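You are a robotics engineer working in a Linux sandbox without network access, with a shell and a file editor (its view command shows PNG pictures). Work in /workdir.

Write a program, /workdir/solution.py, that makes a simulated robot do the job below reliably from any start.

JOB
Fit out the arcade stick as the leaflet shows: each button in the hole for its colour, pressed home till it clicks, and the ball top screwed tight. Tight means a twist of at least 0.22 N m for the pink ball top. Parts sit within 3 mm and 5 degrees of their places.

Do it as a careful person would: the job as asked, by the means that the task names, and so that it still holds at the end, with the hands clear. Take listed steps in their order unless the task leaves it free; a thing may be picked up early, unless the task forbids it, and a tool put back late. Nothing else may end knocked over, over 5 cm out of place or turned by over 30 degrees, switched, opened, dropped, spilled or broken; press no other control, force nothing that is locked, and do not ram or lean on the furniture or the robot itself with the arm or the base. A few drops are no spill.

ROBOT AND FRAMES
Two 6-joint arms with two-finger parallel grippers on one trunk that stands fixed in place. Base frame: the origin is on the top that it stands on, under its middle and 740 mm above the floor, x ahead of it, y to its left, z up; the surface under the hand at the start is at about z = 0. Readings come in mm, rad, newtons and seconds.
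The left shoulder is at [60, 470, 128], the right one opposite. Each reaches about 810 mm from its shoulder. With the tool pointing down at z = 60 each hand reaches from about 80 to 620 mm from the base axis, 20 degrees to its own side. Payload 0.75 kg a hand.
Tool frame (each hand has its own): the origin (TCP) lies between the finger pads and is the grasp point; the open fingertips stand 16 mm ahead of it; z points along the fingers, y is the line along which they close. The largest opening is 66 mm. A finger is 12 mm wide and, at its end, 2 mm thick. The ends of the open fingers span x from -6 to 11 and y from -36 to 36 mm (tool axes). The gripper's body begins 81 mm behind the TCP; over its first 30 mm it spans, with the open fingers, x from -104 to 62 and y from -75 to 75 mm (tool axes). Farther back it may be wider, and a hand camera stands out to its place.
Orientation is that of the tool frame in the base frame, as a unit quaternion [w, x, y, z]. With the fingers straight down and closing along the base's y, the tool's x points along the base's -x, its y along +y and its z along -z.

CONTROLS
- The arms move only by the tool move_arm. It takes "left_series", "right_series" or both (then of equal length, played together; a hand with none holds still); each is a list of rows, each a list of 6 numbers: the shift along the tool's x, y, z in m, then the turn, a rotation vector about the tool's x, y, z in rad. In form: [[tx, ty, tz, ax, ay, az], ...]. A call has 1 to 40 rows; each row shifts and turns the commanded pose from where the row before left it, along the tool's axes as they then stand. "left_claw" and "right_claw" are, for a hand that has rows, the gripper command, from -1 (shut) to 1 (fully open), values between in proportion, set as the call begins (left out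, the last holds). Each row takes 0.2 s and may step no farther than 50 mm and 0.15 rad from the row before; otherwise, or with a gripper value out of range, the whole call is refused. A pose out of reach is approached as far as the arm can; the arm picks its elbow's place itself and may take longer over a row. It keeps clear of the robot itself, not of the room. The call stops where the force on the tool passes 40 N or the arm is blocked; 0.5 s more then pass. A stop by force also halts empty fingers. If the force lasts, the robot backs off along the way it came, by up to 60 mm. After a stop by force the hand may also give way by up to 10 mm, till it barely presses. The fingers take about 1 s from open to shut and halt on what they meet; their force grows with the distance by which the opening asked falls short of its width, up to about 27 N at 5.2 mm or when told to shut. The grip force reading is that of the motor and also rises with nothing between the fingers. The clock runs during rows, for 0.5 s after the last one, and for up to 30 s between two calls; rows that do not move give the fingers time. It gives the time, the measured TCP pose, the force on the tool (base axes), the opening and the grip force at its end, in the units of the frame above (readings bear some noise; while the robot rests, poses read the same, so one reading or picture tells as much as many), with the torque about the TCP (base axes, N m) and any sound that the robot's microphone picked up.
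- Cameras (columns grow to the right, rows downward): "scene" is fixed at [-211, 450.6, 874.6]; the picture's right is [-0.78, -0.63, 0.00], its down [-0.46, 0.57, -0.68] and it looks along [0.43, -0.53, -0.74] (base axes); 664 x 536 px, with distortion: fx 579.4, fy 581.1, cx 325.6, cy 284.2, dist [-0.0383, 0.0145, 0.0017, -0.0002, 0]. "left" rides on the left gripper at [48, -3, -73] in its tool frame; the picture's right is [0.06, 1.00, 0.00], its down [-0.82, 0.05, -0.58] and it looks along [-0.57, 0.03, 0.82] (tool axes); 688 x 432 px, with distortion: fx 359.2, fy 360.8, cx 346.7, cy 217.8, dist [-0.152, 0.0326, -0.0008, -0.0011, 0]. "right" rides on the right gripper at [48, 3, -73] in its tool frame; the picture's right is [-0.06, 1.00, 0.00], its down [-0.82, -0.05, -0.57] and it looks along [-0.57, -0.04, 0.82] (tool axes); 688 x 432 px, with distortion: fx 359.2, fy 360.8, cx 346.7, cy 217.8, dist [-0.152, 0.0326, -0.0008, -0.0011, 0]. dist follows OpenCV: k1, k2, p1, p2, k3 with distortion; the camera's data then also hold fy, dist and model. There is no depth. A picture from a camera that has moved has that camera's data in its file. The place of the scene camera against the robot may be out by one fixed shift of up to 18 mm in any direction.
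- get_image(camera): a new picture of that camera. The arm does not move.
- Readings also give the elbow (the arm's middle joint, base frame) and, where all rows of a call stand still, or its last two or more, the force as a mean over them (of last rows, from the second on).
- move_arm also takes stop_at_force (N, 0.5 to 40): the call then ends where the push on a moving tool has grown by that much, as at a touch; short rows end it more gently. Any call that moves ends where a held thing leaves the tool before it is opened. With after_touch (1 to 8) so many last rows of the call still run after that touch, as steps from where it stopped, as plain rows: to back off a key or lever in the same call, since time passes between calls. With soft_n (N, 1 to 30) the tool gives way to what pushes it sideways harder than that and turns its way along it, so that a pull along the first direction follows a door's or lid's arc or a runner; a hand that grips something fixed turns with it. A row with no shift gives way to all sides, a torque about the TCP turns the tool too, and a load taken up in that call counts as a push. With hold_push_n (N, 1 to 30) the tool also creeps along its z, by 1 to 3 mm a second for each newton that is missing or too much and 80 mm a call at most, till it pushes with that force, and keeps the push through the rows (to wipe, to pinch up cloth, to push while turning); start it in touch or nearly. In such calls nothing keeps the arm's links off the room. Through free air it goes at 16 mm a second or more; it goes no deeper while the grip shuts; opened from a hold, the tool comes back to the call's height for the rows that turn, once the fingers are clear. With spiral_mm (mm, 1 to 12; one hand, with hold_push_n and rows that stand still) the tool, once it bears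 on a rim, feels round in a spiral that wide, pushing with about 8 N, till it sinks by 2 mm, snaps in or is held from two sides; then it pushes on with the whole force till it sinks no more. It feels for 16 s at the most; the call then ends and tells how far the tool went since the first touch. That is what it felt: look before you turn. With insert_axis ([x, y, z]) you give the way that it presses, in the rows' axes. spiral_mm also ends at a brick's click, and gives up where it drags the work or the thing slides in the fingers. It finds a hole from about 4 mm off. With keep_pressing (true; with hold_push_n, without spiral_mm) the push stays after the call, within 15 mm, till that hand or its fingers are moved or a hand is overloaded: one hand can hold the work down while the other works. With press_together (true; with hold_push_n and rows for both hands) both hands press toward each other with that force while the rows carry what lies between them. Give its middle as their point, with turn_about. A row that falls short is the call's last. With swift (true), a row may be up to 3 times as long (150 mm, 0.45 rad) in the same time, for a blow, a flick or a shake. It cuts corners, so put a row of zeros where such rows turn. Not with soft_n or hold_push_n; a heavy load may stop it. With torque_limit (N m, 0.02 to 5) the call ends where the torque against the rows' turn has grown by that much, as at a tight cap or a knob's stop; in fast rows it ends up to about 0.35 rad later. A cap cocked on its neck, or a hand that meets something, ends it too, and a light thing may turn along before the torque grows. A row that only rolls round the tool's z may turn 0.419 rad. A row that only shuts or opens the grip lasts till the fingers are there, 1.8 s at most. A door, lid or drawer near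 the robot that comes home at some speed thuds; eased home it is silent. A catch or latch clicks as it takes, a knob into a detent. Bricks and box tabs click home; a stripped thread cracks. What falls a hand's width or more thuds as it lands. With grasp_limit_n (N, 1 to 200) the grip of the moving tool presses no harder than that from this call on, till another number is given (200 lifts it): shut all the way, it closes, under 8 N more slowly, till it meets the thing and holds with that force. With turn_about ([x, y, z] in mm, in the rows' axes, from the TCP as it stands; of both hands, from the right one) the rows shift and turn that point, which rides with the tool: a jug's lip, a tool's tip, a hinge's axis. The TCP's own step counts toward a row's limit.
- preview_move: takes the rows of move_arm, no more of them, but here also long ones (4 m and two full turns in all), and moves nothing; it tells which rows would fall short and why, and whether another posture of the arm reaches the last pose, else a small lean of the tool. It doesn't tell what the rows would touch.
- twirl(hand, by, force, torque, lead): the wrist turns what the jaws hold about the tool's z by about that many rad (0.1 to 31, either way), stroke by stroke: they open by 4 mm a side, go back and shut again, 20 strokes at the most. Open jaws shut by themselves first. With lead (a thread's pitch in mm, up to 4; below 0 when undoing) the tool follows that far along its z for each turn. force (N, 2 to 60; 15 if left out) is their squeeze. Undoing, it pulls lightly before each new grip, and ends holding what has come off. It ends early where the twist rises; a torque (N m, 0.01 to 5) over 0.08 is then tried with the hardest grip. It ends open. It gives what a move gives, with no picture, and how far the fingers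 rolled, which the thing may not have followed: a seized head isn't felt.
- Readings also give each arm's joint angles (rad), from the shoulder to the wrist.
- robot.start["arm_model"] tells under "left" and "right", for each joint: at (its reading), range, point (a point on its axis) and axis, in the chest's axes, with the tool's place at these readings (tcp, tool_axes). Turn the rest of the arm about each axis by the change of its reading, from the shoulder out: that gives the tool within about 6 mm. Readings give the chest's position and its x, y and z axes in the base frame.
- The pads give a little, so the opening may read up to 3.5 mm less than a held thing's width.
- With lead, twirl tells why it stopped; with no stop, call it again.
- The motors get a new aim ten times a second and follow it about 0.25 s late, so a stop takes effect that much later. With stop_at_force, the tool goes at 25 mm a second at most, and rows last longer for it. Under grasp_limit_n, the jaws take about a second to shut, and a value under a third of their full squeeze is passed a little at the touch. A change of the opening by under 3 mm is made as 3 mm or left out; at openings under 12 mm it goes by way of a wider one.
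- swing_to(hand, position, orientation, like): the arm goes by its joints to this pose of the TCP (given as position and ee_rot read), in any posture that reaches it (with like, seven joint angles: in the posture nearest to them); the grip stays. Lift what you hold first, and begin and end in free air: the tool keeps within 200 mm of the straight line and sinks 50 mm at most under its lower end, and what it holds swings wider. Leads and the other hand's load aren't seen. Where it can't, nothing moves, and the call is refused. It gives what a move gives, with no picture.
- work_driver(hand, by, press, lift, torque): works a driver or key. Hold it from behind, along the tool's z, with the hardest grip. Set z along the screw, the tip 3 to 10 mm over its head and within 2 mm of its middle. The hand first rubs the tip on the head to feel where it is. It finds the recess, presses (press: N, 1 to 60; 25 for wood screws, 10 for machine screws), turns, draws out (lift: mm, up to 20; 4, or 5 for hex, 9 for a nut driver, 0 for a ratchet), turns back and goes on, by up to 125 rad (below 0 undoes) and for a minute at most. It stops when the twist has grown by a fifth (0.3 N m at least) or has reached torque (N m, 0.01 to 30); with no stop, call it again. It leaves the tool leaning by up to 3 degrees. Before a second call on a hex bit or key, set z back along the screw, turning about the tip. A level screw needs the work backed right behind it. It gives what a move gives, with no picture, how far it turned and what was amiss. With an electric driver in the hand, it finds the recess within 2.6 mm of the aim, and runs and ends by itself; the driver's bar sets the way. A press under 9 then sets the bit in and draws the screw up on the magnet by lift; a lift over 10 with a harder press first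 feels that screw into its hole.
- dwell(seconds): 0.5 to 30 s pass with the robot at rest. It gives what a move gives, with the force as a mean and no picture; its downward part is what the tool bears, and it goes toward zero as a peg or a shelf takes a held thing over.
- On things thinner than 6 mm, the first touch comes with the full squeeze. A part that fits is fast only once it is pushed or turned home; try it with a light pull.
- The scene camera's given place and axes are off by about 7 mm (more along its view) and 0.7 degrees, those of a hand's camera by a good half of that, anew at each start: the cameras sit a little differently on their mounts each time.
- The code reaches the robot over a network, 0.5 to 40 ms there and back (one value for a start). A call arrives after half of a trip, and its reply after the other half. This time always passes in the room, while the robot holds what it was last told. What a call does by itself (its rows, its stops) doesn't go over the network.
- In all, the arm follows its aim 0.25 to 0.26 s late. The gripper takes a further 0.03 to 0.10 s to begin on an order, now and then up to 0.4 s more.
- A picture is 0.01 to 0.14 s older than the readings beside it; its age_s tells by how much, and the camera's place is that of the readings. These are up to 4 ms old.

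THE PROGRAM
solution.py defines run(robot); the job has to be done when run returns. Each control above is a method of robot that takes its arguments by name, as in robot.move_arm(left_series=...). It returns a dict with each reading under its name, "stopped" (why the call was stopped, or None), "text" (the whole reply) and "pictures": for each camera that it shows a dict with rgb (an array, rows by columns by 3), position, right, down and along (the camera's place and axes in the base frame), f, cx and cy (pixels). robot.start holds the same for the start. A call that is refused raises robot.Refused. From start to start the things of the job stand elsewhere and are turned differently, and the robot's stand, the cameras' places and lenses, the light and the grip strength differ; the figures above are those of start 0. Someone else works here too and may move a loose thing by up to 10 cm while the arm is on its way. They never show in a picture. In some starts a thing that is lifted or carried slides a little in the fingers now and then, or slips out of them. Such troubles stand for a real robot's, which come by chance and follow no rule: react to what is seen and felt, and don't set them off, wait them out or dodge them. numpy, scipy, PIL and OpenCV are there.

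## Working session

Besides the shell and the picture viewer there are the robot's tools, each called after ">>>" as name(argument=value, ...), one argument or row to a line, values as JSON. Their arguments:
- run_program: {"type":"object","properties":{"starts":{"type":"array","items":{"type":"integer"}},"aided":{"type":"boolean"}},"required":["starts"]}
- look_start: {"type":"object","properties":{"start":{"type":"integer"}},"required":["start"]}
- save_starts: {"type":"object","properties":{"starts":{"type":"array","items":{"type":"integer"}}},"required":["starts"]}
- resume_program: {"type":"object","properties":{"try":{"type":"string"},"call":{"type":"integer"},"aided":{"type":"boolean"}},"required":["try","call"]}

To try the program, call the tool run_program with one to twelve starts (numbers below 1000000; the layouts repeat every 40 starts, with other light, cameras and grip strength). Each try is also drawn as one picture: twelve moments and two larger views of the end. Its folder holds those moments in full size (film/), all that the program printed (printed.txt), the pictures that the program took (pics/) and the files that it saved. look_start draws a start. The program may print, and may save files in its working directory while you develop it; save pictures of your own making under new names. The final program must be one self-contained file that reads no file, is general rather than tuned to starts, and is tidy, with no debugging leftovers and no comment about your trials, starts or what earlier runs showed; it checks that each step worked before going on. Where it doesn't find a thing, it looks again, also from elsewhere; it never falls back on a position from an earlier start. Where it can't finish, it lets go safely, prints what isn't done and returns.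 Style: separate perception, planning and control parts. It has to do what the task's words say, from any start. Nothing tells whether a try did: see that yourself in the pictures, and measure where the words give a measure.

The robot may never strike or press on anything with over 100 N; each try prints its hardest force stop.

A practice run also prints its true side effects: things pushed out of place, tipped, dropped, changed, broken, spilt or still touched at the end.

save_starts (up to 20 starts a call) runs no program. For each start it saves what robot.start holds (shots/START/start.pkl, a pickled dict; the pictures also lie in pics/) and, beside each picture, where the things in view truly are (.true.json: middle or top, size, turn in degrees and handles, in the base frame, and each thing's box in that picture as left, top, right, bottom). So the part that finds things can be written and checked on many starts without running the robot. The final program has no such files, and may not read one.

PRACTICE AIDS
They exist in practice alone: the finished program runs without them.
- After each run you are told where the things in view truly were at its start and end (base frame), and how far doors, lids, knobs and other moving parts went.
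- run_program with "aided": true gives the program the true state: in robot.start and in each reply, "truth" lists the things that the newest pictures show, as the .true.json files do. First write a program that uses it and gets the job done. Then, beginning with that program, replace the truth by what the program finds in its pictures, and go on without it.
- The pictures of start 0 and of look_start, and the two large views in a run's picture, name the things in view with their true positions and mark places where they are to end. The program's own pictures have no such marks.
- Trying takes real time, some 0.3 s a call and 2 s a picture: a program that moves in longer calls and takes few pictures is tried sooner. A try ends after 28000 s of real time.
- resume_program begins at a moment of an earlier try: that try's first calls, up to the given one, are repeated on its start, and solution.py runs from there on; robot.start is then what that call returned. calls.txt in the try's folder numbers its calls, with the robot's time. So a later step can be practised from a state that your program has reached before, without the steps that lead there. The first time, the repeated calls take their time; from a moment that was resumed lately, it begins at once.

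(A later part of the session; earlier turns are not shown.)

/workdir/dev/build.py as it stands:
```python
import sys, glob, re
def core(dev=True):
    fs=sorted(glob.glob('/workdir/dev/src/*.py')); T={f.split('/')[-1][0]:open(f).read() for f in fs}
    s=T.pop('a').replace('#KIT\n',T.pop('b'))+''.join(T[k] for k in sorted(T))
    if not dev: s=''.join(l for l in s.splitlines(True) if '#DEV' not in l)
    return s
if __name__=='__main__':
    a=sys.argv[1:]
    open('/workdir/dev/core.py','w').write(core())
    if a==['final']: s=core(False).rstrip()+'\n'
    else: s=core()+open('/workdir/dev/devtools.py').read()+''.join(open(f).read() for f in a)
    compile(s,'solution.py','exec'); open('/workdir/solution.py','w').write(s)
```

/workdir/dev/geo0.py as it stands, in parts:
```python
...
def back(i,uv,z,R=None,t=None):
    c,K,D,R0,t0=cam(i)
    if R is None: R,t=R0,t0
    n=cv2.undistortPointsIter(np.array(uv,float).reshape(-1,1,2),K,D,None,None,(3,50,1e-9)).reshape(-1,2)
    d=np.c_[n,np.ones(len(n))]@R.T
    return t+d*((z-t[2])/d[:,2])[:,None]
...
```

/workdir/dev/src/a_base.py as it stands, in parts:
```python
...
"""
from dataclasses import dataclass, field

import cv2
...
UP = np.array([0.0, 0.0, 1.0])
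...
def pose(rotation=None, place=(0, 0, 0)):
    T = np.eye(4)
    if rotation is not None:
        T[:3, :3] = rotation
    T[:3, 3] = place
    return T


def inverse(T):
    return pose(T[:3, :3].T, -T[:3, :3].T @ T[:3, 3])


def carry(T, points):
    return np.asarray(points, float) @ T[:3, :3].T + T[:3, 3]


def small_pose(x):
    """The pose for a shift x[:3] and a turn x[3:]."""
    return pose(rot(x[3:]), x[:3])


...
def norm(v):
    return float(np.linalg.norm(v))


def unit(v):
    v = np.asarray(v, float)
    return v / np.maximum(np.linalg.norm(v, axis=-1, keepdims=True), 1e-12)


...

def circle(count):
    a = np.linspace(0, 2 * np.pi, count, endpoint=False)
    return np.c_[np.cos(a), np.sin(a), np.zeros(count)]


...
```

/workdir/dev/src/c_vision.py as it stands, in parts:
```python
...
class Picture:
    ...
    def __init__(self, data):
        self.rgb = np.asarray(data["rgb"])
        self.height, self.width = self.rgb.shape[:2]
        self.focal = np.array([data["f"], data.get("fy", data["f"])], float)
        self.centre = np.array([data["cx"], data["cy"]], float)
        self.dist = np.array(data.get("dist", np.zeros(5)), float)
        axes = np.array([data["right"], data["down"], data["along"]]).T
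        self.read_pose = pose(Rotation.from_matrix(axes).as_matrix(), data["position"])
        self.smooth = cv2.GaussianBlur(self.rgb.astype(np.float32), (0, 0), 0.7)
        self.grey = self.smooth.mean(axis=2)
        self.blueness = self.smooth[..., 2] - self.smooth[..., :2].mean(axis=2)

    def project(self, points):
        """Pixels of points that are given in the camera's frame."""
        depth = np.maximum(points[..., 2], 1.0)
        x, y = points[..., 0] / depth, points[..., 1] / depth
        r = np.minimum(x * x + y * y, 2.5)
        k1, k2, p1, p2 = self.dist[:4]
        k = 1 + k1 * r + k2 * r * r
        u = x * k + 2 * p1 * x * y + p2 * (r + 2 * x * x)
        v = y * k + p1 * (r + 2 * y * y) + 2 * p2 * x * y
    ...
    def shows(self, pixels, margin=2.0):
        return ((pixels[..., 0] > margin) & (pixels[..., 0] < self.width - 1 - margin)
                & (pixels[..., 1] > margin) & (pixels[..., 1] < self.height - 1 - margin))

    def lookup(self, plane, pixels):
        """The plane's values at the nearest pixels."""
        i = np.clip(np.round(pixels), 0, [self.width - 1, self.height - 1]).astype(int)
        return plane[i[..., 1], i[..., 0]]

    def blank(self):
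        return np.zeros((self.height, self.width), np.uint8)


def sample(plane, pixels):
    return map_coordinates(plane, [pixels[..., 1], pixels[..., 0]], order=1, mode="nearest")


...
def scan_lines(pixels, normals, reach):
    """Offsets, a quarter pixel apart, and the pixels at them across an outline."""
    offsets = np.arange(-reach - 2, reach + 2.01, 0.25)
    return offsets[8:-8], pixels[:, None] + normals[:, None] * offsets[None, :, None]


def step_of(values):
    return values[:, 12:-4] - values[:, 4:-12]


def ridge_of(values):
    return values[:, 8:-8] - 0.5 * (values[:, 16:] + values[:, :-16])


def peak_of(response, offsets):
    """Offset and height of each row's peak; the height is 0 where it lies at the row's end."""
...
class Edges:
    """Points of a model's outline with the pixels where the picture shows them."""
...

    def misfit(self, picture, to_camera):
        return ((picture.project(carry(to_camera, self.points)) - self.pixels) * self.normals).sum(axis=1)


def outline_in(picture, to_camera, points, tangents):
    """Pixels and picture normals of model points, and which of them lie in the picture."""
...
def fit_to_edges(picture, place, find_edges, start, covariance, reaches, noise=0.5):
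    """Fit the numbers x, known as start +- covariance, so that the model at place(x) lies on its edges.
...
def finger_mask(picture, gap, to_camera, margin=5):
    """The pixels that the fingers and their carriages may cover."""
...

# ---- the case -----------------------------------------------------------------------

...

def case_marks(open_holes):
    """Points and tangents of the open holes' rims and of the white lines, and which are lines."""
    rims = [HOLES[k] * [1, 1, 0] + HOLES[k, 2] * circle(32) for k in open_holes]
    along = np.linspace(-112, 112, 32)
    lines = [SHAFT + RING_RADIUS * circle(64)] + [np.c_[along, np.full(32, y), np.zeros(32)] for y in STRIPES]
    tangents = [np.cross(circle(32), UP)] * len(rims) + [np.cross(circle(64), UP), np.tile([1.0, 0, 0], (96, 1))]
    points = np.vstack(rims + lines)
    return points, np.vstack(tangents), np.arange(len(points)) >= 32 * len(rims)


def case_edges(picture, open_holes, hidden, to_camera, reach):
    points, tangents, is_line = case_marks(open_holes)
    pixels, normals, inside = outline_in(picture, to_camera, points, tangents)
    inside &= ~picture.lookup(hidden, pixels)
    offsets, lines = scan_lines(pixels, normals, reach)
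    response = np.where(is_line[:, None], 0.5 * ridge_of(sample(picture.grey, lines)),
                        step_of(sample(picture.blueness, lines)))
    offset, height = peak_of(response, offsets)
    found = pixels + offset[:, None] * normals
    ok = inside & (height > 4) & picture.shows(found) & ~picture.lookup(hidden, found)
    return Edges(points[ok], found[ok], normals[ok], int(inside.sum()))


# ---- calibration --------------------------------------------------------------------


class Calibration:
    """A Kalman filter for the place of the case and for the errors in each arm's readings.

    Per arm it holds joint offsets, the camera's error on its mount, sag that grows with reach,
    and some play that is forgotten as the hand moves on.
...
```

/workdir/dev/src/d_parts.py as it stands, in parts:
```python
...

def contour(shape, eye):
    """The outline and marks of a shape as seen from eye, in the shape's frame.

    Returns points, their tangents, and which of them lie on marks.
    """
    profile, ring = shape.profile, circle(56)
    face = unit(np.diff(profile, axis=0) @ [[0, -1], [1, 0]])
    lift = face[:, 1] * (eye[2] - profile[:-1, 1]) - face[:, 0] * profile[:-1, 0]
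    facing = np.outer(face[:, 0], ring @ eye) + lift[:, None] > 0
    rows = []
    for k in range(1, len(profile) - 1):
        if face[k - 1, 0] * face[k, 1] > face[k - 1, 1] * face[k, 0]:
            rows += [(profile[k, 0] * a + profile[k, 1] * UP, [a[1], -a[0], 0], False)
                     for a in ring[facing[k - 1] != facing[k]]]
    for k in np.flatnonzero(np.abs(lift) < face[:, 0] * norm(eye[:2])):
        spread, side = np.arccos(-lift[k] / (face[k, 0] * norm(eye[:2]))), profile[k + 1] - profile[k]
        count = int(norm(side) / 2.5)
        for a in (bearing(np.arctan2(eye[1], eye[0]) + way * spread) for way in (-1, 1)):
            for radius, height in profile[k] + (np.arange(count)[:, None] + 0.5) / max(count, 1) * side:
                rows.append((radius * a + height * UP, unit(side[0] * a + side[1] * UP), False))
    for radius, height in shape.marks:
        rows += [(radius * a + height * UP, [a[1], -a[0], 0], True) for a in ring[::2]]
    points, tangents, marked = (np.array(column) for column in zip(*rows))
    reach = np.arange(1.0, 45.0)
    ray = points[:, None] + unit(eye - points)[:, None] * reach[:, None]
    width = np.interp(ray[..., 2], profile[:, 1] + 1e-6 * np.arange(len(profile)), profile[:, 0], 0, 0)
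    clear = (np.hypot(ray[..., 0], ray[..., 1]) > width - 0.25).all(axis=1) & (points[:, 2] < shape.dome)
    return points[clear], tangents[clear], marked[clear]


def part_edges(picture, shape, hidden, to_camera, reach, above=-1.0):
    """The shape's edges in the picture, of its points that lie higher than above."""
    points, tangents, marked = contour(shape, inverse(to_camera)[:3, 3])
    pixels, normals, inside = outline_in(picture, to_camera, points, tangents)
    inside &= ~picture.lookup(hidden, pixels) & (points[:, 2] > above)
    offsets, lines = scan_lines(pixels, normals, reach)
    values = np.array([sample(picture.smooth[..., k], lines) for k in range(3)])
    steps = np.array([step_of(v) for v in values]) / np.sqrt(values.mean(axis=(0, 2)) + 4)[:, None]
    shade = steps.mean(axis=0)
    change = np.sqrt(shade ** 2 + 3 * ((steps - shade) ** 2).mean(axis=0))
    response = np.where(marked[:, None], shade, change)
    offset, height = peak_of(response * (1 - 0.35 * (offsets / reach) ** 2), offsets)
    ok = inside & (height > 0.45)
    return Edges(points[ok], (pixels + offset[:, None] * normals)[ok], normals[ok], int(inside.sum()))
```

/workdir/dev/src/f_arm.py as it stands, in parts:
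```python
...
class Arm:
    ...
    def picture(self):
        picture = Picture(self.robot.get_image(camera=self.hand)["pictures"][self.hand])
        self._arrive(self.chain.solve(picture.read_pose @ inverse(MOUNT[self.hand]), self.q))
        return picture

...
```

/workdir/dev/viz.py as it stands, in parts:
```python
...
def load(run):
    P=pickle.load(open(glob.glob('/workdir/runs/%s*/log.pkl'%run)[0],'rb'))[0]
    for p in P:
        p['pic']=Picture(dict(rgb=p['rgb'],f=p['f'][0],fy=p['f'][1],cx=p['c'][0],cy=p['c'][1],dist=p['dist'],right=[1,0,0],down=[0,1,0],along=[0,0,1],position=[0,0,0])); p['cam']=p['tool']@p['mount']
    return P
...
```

View /workdir/dev/a.png

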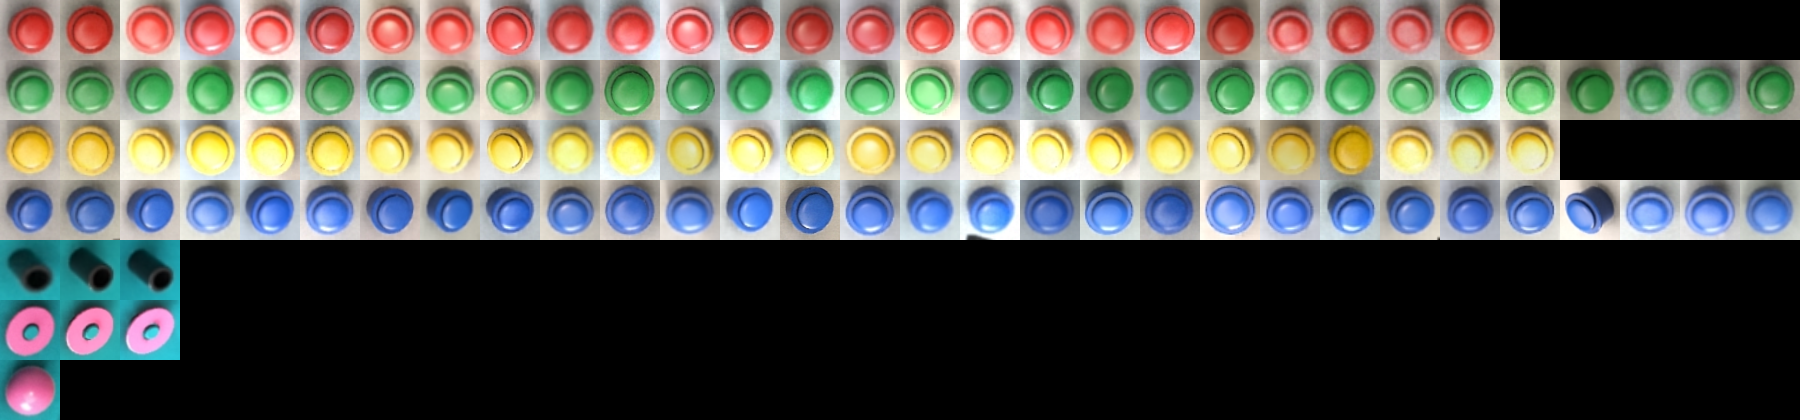

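```bash
cd /workdir/dev; cat > src/b_kit.py <<'E'
# =====================================================================================
# The kit
# =====================================================================================

# The case's frame lies in the middle of its panel: x from the lever to the buttons, y to the back.
PANEL_HEIGHT = 54.0
PANEL_HALF = np.array([129.0, 95.0])
HOLES = np.array([[25, 66, 11.85], [62, 66, 11.85], [99, 66, 11.85],
                  [-12, -4, 14.85], [25, 9, 14.85], [62, 9, 14.85], [99, 2, 14.85],
                  [-12, -44, 14.85], [25, -31, 14.85], [62, -31, 14.85], [99, -38, 14.85]])
HOLE_PLACES = HOLES * [1, 1, 0]
SHAFT = np.array([-85.0, -8.1, 0.0])
RING_RADIUS = 37.3
STRIPES = (-68.5, -75.4, -81.8)
TRAY_HEIGHT = 4.0
PEG_HEIGHT = 16.0  # the washer waits on a peg
BUTTON_DEPTH = 20.0  # of a seated button's foot under the panel


@dataclass(eq=False)
class Shape:
    """A turned part. Its frame lies in the middle of its foot, with z along its axis."""
    profile: np.ndarray  # radius and height, from the foot's middle round to the top's middle
    rim: float  # the height of the widest circle that shows from above
    grip: tuple = ()  # the height at which it is gripped, and x and z of that point in the tool frame
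    marks: tuple = ()  # radius and height of circles on top that are dark within
    dome: float = np.inf  # above this height its outline does not show clearly

    @property
    def radius(self):
        return self.profile[:, 0].max()

    @property
    def height(self):
        return self.profile[-1, 1]


def button_shape(body, flange, plunger):
    profile = [(0, 0), (body - 1, 0), (body, 1.8), (body, 22), (flange, 22), (flange, 22.1), (flange - 1.5, 23.5),
               (plunger, 23.5), (plunger, 25.8), (0.75 * plunger, 27.2), (0, 28)]
    return Shape(np.array(profile), 22.0, (21.5, 3.0, 10.0), ((plunger + 0.7, 23.5),), 23.7)


def ball_shape(radius, middle):
    latitude = np.linspace(-np.arcsin(middle / radius), np.pi / 2, 14)
    outline = np.c_[radius * np.cos(latitude), middle + radius * np.sin(latitude)]
    return Shape(np.vstack([(0, 0), outline]), middle, (middle, 0.0, 7.0))


LARGE_BUTTON = button_shape(14.8, 16.7, 12.35)
SMALL_BUTTON = button_shape(11.75, 13.65, 9.25)
SLEEVE = Shape(np.array([(0, 0), (6.4, 0), (6.4, 25), (0, 25)]), 25.0, (18.0, 3.0, 9.0), ((4.6, 25.0),))
WASHER = Shape(np.array([(0, 0), (17, 0), (19, 2), (0, 2.0)]), 2.0, (1.0, 3.3, 13.0), ((7.0, 2.0),))
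BALL = ball_shape(17.55, 15.5)
BARE_SHAFT = Shape(np.array([(0, 0), (4.5, 0), (4.5, 24), (3, 25), (3, 35), (0, 35.0)]), 24.0)


@dataclass(eq=False)
class Kind:
    name: str
    shape: Shape
    hue: tuple  # the ranges of its colour: hue in degrees, saturation and brightness from 0 to 1
    saturation: tuple = (0.2, 1.0)
    brightness: tuple = (0.15, 1.0)


RED = Kind("red button", LARGE_BUTTON, (-14, 16))
YELLOW = Kind("yellow button", LARGE_BUTTON, (36, 75), (0.15, 1.0))
GREEN = Kind("green button", LARGE_BUTTON, (105, 160), (0.25, 1.0))
BLUE = Kind("blue button", LARGE_BUTTON, (205, 235), (0.3, 1.0))
WHITE = Kind("small white button", SMALL_BUTTON, (0, 360), (0.0, 0.22), (0.4, 1.0))
ORANGE = Kind("small orange button", SMALL_BUTTON, (12, 50), (0.25, 1.0))
SHAFT_SLEEVE = Kind("shaft sleeve", SLEEVE, (0, 360), (0.0, 1.0), (0.0, 0.22))
DUST_WASHER = Kind("dust washer", WASHER, (-65, -10), (0.08, 1.0))
BALL_TOP = Kind("ball top", BALL, (-60, -12), (0.15, 1.0))
KINDS = (RED, YELLOW, GREEN, BLUE, WHITE, ORANGE, SHAFT_SLEEVE, DUST_WASHER, BALL_TOP)

# The leaflet's steps in their order: each part with its hole, or None for the shaft.
LEAFLET = ((WHITE, 0), (ORANGE, 1), (WHITE, 2), (RED, 3), (YELLOW, 4), (GREEN, 5), (BLUE, 6), (YELLOW, 7), (BLUE, 8),
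           (RED, 9), (GREEN, 10), (SHAFT_SLEEVE, None), (DUST_WASHER, None), (BALL_TOP, None))
E
python3 - <<'E'
s=open('/workdir/dev/src/c_vision.py').read()
i=s.index('# ---- the case ---'); j=s.index('# ---- calibration')
head,case,cal=s[:i],s[i:j],s[j:]
head=head.replace("""        self.blueness = self.smooth[..., 2] - self.smooth[..., :2].mean(axis=2)
""","""        self.blueness = self.smooth[..., 2] - self.smooth[..., :2].mean(axis=2)

    @cached_property
    def edge_field(self):
        \"\"\"Per pixel a complex number: its angle is twice that of the edge's normal, its size at most 1.\"\"\"
        tone = cv2.GaussianBlur(np.sqrt(self.smooth + 4), (0, 0), 0.9)
        slope = cv2.Sobel(tone, -1, 1, 0, scale=1 / 8) + 1j * cv2.Sobel(tone, -1, 0, 1, scale=1 / 8)
        field = (slope ** 2).mean(axis=2)
        return field / (np.abs(field) + 0.12 ** 2)
""")
head=head.replace("""    def misfit(self, picture, to_camera):""","""    @staticmethod
    def joined(some):
        return Edges(*(np.vstack([getattr(e, name) for e in some]) for name in ("points", "pixels", "normals")),
                     sum(e.sought for e in some))

    def misfit(self, picture, to_camera):""")
open('/workdir/dev/src/c_vision.py','w').write(head)
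case=case[:case.index('def case_marks')]+'''def case_marks(open_holes):
    """Points and tangents of the open holes' rims and of the white lines, and which are lines."""
    rims = [HOLE_PLACES[k] + HOLES[k, 2] * circle(32) for k in open_holes]
    along = np.linspace(-112, 112, 32)
    lines = [SHAFT + RING_RADIUS * circle(64)] + [np.c_[along, np.full(32, y), np.zeros(32)] for y in STRIPES]
    tangents = [np.cross(circle(32), UP)] * len(rims) + [np.cross(circle(64), UP), np.tile([1.0, 0, 0], (96, 1))]
    points = np.vstack(rims + lines)
    return points, np.vstack(tangents), np.arange(len(points)) >= 32 * len(rims)


def case_edges(picture, seated, hidden, to_camera, reach):
    """The edges of the panel's holes and lines, and of the buttons that are seated in it."""
    points, tangents, is_line = case_marks([k for k in range(len(HOLES)) if k not in seated])
    pixels, normals, inside = outline_in(picture, to_camera, points, tangents)
    inside &= ~picture.lookup(hidden, pixels)
    offsets, lines = scan_lines(pixels, normals, reach)
    response = np.where(is_line[:, None], 0.5 * ridge_of(sample(picture.grey, lines)),
                        step_of(sample(picture.blueness, lines)))
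    offset, height = peak_of(response, offsets)
    found = pixels + offset[:, None] * normals
    ok = inside & (height > 4) & picture.shows(found) & ~picture.lookup(hidden, found)
    edges = [Edges(points[ok], found[ok], normals[ok], int(inside.sum()))]
    for hole, kind in seated.items():
        foot = HOLE_PLACES[hole] - BUTTON_DEPTH * UP
        edges.append(part_edges(picture, kind.shape, hidden, to_camera @ pose(None, foot), reach, BUTTON_DEPTH, 28))
        edges[-1].points += foot
    return Edges.joined(edges)


'''
cal=cal.replace("open_holes","seated")
open('/workdir/dev/src/e_case.py','w').write(case+cal+"\n")
s=open('/workdir/dev/src/a_base.py').read()
s=s.replace("from dataclasses import dataclass, field\n","import re\nfrom dataclasses import dataclass\nfrom functools import cached_property\n")
open('/workdir/dev/src/a_base.py','w').write(s)
s=open('/workdir/dev/src/d_parts.py').read()
s=s.replace("def contour(shape, eye):","def contour(shape, eye, count=56):").replace("circle(56)","circle(count)")
s=s.replace("""        count = int(norm(side) / 2.5)
""","""        stations = int(norm(side) / 2.5)
""").replace("(np.arange(count)[:, None] + 0.5) / max(count, 1)","(np.arange(stations)[:, None] + 0.5) / max(stations, 1)")
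s=s.replace("reach, above=-1.0):","reach, above=-1.0, count=56):").replace("inverse(to_camera)[:3, 3])\n","inverse(to_camera)[:3, 3], count)\n")
s+='''def silhouette(picture, shape, to_camera, above=0.0):
    """The pixels that a shape may cover, from the height above upwards."""
    rings = [circle(20) * (radius + 1.5) + max(height, above) * UP for radius, height in shape.profile]
    seen = carry(to_camera, np.vstack(rings))
    mask = picture.blank()
    if unit(seen)[:, 2].max() > 0.55:
        cv2.fillConvexPoly(mask, cv2.convexHull(picture.project(seen).round().astype(np.int32)), 1)
    return mask > 0


def fit_part(picture, shape, hidden, guess, spread, reaches, above=-1.0):
    """Fit a part, guessed in the camera's frame, that may shift and tilt about its rim by the five spreads.

    Returns its pose and the share of its outline that agrees with the picture.
    """
    pivot = pose(None, shape.rim * UP)

    def place(x):
        return guess @ pivot @ small_pose(np.r_[x, 0]) @ inverse(pivot)

    x, _, agreeing, sought = fit_to_edges(picture, place, lambda T, r: part_edges(picture, shape, hidden, T, r, above),
                                          np.zeros(5), np.diag(spread) ** 2, reaches)
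    return place(x), agreeing / max(sought, 36)


def has_colour(kind, rgb):
    hue, saturation, brightness = cv2.cvtColor(np.float32(rgb).reshape(1, -1, 3) / 255, cv2.COLOR_RGB2HSV)[0].T
    return (((hue - kind.hue[0]) % 360 <= kind.hue[1] - kind.hue[0])
            & (saturation >= kind.saturation[0]) & (saturation <= kind.saturation[1])
            & (brightness >= kind.brightness[0]) & (brightness <= kind.brightness[1]))


def colour_shares(picture, kind, to_camera, middles, radius):
    """The share of a small circle round each of these points that has the kind's colour."""
    pixels = picture.project(carry(to_camera, middles[:, None] + radius * circle(8)))
    return has_colour(kind, picture.lookup(picture.smooth, pixels)).reshape(-1, 8).mean(axis=1)


def rim_scores(picture, shape, hidden, to_camera, middles):
    """How well a circle of the shape's size round each of these points follows the picture's edges."""
    seen, ring = carry(to_camera, middles), circle(24) * shape.radius
    if shape is BALL:
        across = unit(np.cross(seen, [0, 1, 0]))
        offsets = ring[:, :1] * across[:, None] + ring[:, 1:2] * np.cross(unit(seen), across)[:, None]
    else:
        offsets = ring @ to_camera[:3, :3].T
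    pixels = picture.project(seen[:, None] + offsets)
    tangent = unit(np.roll(pixels, 1, axis=1) - np.roll(pixels, -1, axis=1)) @ [1, 1j]
    shown = picture.shows(pixels) & ~picture.lookup(hidden, pixels)
    agreement = -(picture.lookup(picture.edge_field, pixels) * np.conj(tangent) ** 2).real
    return (agreement * shown).sum(axis=1) / np.maximum(shown.sum(axis=1), 18)


@dataclass(eq=False)
class Part:
    """A loose part, with its pose in the base frame."""
    kind: Kind
    pose: np.ndarray
    quality: float = 0.0

    @property
    def foot(self):
        return self.pose[:3, 3]

    @property
    def middle(self):
        return carry(self.pose, self.kind.shape.height / 2 * UP)


def find_standing(picture, camera, hidden, kind, feet):
    """The parts of a kind that stand upright at about one of these places."""
    shape, to_camera, found = kind.shape, inverse(camera), []
    middles = feet + shape.rim * UP
    seen = carry(to_camera, middles)
    pixels = picture.project(seen)
    middles = middles[picture.shows(pixels) & (unit(seen)[:, 2] > 0.6) & ~picture.lookup(hidden, pixels)]
    if len(middles):
        middles = middles[colour_shares(picture, kind, to_camera, middles, 0.55 * shape.radius) > 0.5]
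    scores = rim_scores(picture, shape, hidden, to_camera, middles) if len(middles) else np.zeros(0)
    for _ in range(5):
        if not (scores > 0.35).any():
            break
        middle, score = middles[scores.argmax()], scores.max()
        scores = np.where(np.linalg.norm((middles - middle)[:, :2], axis=1) < 1.5 * shape.radius, 0, scores)
        guess = to_camera @ pose(None, middle - shape.rim * UP)
        fitted, quality = fit_part(picture, shape, hidden, guess, (3, 3, 1.5, 0.01, 0.01), (4, 3, 2, 2))
        part = Part(kind, camera @ fitted, quality)
        core = colour_shares(picture, kind, to_camera, carry(part.pose, [shape.rim * UP]), 0.18 * shape.radius)[0]
        TRIED.append((kind.name, part.foot, score, quality, core)) #DEV
        if quality > 0.6 and (core < 0.5) == (shape is WASHER):
            found.append(part)
    return found


TRIED = [] #DEV
'''
open('/workdir/dev/src/d_parts.py','w').write(s)
E
git mv 2>/dev/null; mv src/f_arm.py src/h_arm.py; python3 build.py; cat > t_find.py <<'E'
from viz import *
import time, core
P=load('013'); Q=load('008')
for p in [P[i] for i in (0,6,12,13,15,18,21,24,30,35,38,43,44,49)]+[Q[i] for i in (3,6,13,23)]:
    pic=p['pic']; hid=finger_mask(pic,p['gap'],inverse(p['mount']),4); t=time.time(); core.TRIED.clear(); out=[]
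    c=p['tool'][:3,3]; g=np.arange(-200,200,1.5); X,Y=np.meshgrid(c[0]+g,c[1]+g); F=np.c_[X.ravel(),Y.ravel(),np.full(X.size,4.)]
    on=(np.abs(carry(inverse(p['case']),F)[:,:2])<PANEL_HALF).all(1); F[on,2]=54
    for k in KINDS:
        f=F.copy()
        if k is DUST_WASHER: f[~on,2]=16
        out+=find_standing(pic,p['cam'],hid,k,f)
    print(p['tag'],round(time.time()-t,1),[(o.kind.name,o.foot.round(1).tolist(),round(o.quality,2)) for o in out])
    print('      rej',[(n,f.round().tolist(),round(float(s),2),round(q,2),float(c)) for n,f,s,q,c in core.TRIED if not any(f is o.foot or np.allclose(f,o.foot) for o in out)])
E
python3 t_find.py
```

```text
cal 0.8 []
      rej [('small white button', [488.0, 114.0, 3.0], 0.39, 0.39, 1.0), ('small white button', [484.0, -107.0, 4.0], 0.36, 0.34, 1.0), ('shaft sleeve', [351.0, -146.0, 53.0], 0.59, 0.42, 1.0), ('shaft sleeve', [350.0, -116.0, 53.0], 0.55, 0.45, 1.0), ('shaft sleeve', [347.0, -75.0, 55.0], 0.44, 0.49, 1.0)]
big 0.7 [('green button', [298.8, -280.6, 2.3], 0.94), ('green button', [370.4, -352.2, 6.6], 0.92), ('blue button', [374.7, -280.0, 1.2], 0.97)]
      rej [('small white button', [454.0, -242.0, 4.0], 0.43, 0.37, 1.0), ('small white button', [451.0, -201.0, 5.0], 0.42, 0.22, 1.0), ('small white button', [427.0, -273.0, 6.0], 0.41, 0.3, 1.0), ('small white button', [470.0, -156.0, 3.0], 0.36, 0.38, 1.0), ('shaft sleeve', [322.0, -181.0, 56.0], 0.84, 0.43, 1.0), ('shaft sleeve', [384.0, -105.0, 5.0], 0.48, 0.54, 1.0), ('shaft sleeve', [468.0, -243.0, 3.0], 0.45, 0.57, 0.125), ('shaft sleeve', [462.0, -175.0, 3.0], 0.39, 0.33, 1.0), ('shaft sleeve', [343.0, -282.0, 5.0], 0.38, 0.3, 1.0)]
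sleeve 0.6 [('shaft sleeve', [300.5, 179.7, 4.4], 1.0), ('dust washer', [313.4, 253.5, 15.4], 1.0)]
      rej [('small white button', [441.0, 138.0, 5.0], 0.39, 0.06, 1.0), ('small white button', [480.0, 60.0, 4.0], 0.37, 0.42, 0.0), ('small white button', [498.0, 76.0, 2.0], 0.36, 0.47, 0.25), ('small orange button', [408.0, 44.0, 4.0], 0.36, 0.29, 0.375), ('shaft sleeve', [367.0, 135.0, 6.0], 0.49, 0.41, 1.0), ('ball top', [315.0, 252.0, -2.0], 0.61, 0.94, 0.0)]
sleeve 0.7 [('shaft sleeve', [301.1, 179.4, 3.3], 1.0), ('shaft sleeve', [278.3, 245.6, 7.3], 0.64), ('dust washer', [313.8, 253.7, 15.3], 0.96), ('ball top', [303.3, 250.1, 4.0], 0.74)]
      rej [('small white button', [444.0, 87.0, 4.0], 0.51, 0.21, 1.0), ('small white button', [448.0, 112.0, 5.0], 0.49, 0.25, 1.0), ('small white button', [444.0, 30.0, 3.0], 0.45, 0.35, 0.625), ('small white button', [446.0, 58.0, 5.0], 0.43, 0.32, 1.0), ('small white button', [447.0, 8.0, 3.0], 0.42, 0.25, 0.625), ('shaft sleeve', [353.0, 137.0, 7.0], 0.67, 0.37, 1.0), ('shaft sleeve', [428.0, 104.0, 4.0], 0.38, 0.43, 1.0)]
washer 0.6 [('dust washer', [314.1, 252.8, 15.4], 1.0), ('ball top', [326.4, 327.2, 4.1], 1.0)]
      rej [('small white button', [445.0, 154.0, 5.0], 0.37, 0.2, 1.0), ('shaft sleeve', [370.0, 143.0, 5.0], 0.57, 0.48, 1.0), ('shaft sleeve', [354.0, 124.0, 3.0], 0.47, 0.37, 1.0), ('dust washer', [326.0, 328.0, 19.0], 0.77, 0.43, 1.0), ('ball top', [312.0, 254.0, 5.0], 0.83, 0.61, 0.0)]
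ball 0.5 [('ball top', [326.8, 326.7, 4.2], 1.0)]
      rej [('small white button', [447.0, 165.0, 4.0], 0.41, 0.25, 1.0), ('shaft sleeve', [476.0, 311.0, 5.0], 0.38, 0.46, 1.0), ('dust washer', [330.0, 325.0, 12.0], 0.83, 0.61, 1.0)]
orange 0.4 [('small orange button', [202.4, 196.8, 4.6], 0.95), ('dust washer', [314.6, 253.7, 15.1], 0.96), ('ball top', [305.0, 254.4, 1.9], 0.71)]
      rej [('small white button', [301.0, 254.0, 4.0], 0.46, 0.43, 0.0), ('shaft sleeve', [277.0, 253.0, 7.0], 0.5, 0.5, 1.0)]
sleeve hover 0.4 [('shaft sleeve', [300.5, 179.6, 5.0], 1.0), ('dust washer', [313.3, 253.2, 16.2], 1.0)]
      rej [('small orange button', [409.0, 43.0, 4.0], 0.37, 0.27, 0.0), ('shaft sleeve', [368.0, 135.0, 6.0], 0.51, 0.4, 0.875), ('ball top', [315.0, 252.0, -1.0], 0.5, 0.89, 0.0)]
washer hover 0.5 [('dust washer', [314.3, 252.9, 15.6], 1.0), ('ball top', [326.4, 327.2, 4.6], 1.0)]
      rej [('small white button', [444.0, 155.0, 5.0], 0.36, 0.23, 1.0), ('shaft sleeve', [371.0, 144.0, 5.0], 0.6, 0.39, 1.0), ('dust washer', [328.0, 329.0, 18.0], 0.7, 0.46, 1.0), ('ball top', [313.0, 254.0, 4.0], 0.85, 0.64, 0.0)]
washer on panel 0.7 [('shaft sleeve', [334.8, 0.9, 53.5], 0.83), ('dust washer', [345.0, 48.9, 51.9], 1.0)]
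      rej [('small white button', [489.0, -27.0, 4.0], 0.37, 0.29, 1.0), ('small white button', [385.0, -118.0, 54.0], 0.36, 0.29, 1.0), ('shaft sleeve', [352.0, -66.0, 58.0], 0.77, 0.54, 1.0), ('shaft sleeve', [346.0, -40.0, 54.0], 0.76, 0.29, 0.875), ('shaft sleeve', [492.0, -65.0, 3.0], 0.57, 0.46, 1.0), ('shaft sleeve', [258.0, -10.0, 55.0], 0.51, 0.22, 1.0), ('ball top', [341.0, 54.0, 49.0], 0.52, 0.62, 0.0)]
ball hover 0.5 [('ball top', [326.2, 328.2, 4.1], 1.0)]
      rej [('small white button', [445.0, 168.0, 4.0], 0.58, 0.33, 1.0), ('small white button', [469.0, 164.0, 5.0], 0.42, 0.28, 1.0), ('small white button', [459.0, 144.0, 4.0], 0.36, 0.25, 1.0), ('shaft sleeve', [304.0, 276.0, 5.0], 0.4, 0.26, 0.75), ('shaft sleeve', [473.0, 313.0, 5.0], 0.39, 0.45, 0.875), ('dust washer', [329.0, 327.0, 13.0], 0.84, 0.56, 1.0)]
ball on panel 1.0 [('dust washer', [346.8, 48.8, 52.3], 1.0), ('ball top', [237.8, -4.0, 53.5], 0.97)]
      rej [('yellow button', [218.0, -162.0, 53.0], 0.35, 0.51, 0.875), ('blue button', [404.0, -209.0, 4.0], 0.4, 0.23, 0.5), ('small white button', [432.0, -191.0, 5.0], 0.52, 0.27, 1.0), ('small white button', [251.0, -174.0, 54.0], 0.46, 0.27, 1.0), ('small white button', [368.0, 18.0, 55.0], 0.44, 0.2, 1.0), ('small white button', [299.0, -171.0, 55.0], 0.44, 0.31, 1.0), ('small white button', [346.0, -161.0, 56.0], 0.41, 0.34, 1.0), ('small orange button', [223.0, -182.0, 53.0], 0.66, 0.52, 1.0), ('small orange button', [220.0, -158.0, 53.0], 0.48, 0.46, 1.0), ('shaft sleeve', [330.0, -108.0, 55.0], 0.75, 0.2, 1.0), ('shaft sleeve', [333.0, -83.0, 55.0], 0.7, 0.27, 1.0), ('shaft sleeve', [377.0, -184.0, 5.0], 0.64, 0.24, 1.0), ('shaft sleeve', [389.0, -182.0, 6.0], 0.54, 0.36, 1.0), ('shaft sleeve', [241.0, -113.0, 55.0], 0.52, 0.22, 1.0),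 ('dust washer', [240.0, -10.0, 57.0], 0.64, 0.51, 1.0), ('dust washer', [387.0, 49.0, 16.0], 0.36, 0.2, 0.375), ('ball top', [336.0, 48.0, 55.0], 0.63, 0.46, 0.625)]
small white hover 0.4 [('small white button', [214.8, 271.1, 4.8], 0.9), ('shaft sleeve', [257.8, 127.2, 2.9], 0.63)]
      rej [('shaft sleeve', [357.0, 147.0, 5.0], 0.71, 0.45, 1.0)]
small white on panel 0.8 [('small white button', [233.1, 62.0, 54.1], 0.9), ('ball top', [238.0, -3.7, 53.8], 0.94)]
      rej [('blue button', [340.0, -101.0, 55.0], 0.47, 0.22, 0.375), ('blue button', [339.0, -70.0, 55.0], 0.41, 0.21, 0.375), ('blue button', [259.0, 35.0, 56.0], 0.35, 0.28, 1.0), ('small white button', [295.0, -147.0, 53.0], 0.46, 0.55, 1.0), ('small white button', [372.0, -82.0, 53.0], 0.38, 0.22, 1.0), ('shaft sleeve', [333.0, -102.0, 56.0], 0.81, 0.36, 1.0), ('shaft sleeve', [332.0, -72.0, 56.0], 0.74, 0.35, 1.0), ('shaft sleeve', [332.0, -42.0, 56.0], 0.69, 0.3, 1.0), ('shaft sleeve', [242.0, -100.0, 55.0], 0.65, 0.33, 1.0), ('shaft sleeve', [284.0, -104.0, 55.0], 0.65, 0.35, 1.0), ('dust washer', [243.0, -24.0, 54.0], 0.75, 0.57, 1.0)]
hover 0.9 [('red button', [297.7, -355.4, 3.7], 0.93), ('yellow button', [296.9, -430.4, 4.0], 0.98), ('yellow button', [223.0, -278.6, 2.4], 0.94), ('green button', [373.2, -356.0, 3.1], 0.91), ('blue button', [374.7, -280.0, 2.5], 0.95), ('small orange button', [226.5, -279.8, 5.5], 0.62)]
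      rej [('blue button', [353.0, -291.0, 3.0], 0.38, 0.51, 1.0), ('small white button', [460.0, -249.0, 6.0], 0.49, 0.38, 1.0), ('small white button', [402.0, -270.0, 5.0], 0.45, 0.34, 1.0), ('small white button', [463.0, -216.0, 4.0], 0.43, 0.31, 1.0), ('small white button', [458.0, -190.0, 4.0], 0.42, 0.16, 1.0), ('small white button', [442.0, -291.0, 4.0], 0.4, 0.23, 0.5), ('small orange button', [296.0, -433.0, 5.0], 0.59, 0.46, 0.0), ('shaft sleeve', [342.0, -354.0, 8.0], 0.45, 0.34, 1.0), ('shaft sleeve', [474.0, -253.0, 4.0], 0.4, 0.47, 1.0), ('shaft sleeve', [279.0, -292.0, 5.0], 0.4, 0.34, 1.0)]
lifted 0.8 [('yellow button', [296.5, -430.6, 5.1], 0.96), ('green button', [297.8, -280.0, 3.1], 0.92), ('small orange button', [225.9, -279.1, 5.3], 0.67)]
      rej [('red button', [360.0, -345.0, 5.0], 0.52, 0.53, 1.0), ('small white button', [450.0, -258.0, 6.0], 0.38, 0.34, 1.0), ('small white button', [473.0, -217.0, 3.0], 0.37, 0.39, 1.0), ('small white button', [451.0, -281.0, 5.0], 0.37, 0.35, 1.0), ('shaft sleeve', [484.0, -244.0, 3.0], 0.39, 0.39, 1.0)]
hover 0.5 [('yellow button', [223.8, -278.7, 3.5], 0.89)]
      rej [('green button', [349.0, -345.0, 4.0], 0.39, 0.44, 1.0), ('small white button', [186.0, -251.0, 3.0], 0.45, 0.22, 1.0), ('small orange button', [226.0, -277.0, 5.0], 0.8, 0.45, 1.0), ('shaft sleeve', [253.0, -182.0, 53.0], 0.7, 0.43, 1.0), ('shaft sleeve', [271.0, -280.0, 5.0], 0.53, 0.45, 1.0)]
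hover 0.7 [('red button', [221.2, -354.5, 2.6], 0.97), ('yellow button', [295.9, -430.7, 3.0], 0.98), ('green button', [374.4, -355.3, 1.5], 0.96), ('blue button', [220.4, -430.1, 3.3], 0.91), ('small orange button', [290.8, -430.3, 5.1], 0.68)]
      rej [('green button', [339.0, -365.0, 5.0], 0.56, 0.46, 1.0), ('small white button', [408.0, -467.0, 5.0], 0.5, 0.41, 0.0), ('small white button', [392.0, -355.0, 5.0], 0.46, 0.37, 1.0), ('small white button', [409.0, -304.0, 4.0], 0.45, 0.37, 0.0), ('small white button', [408.0, -419.0, 5.0], 0.4, 0.33, 0.375), ('small white button', [409.0, -443.0, 4.0], 0.4, 0.24, 0.125), ('small orange button', [273.0, -430.0, 2.0], 0.46, 0.53, 1.0)]
```

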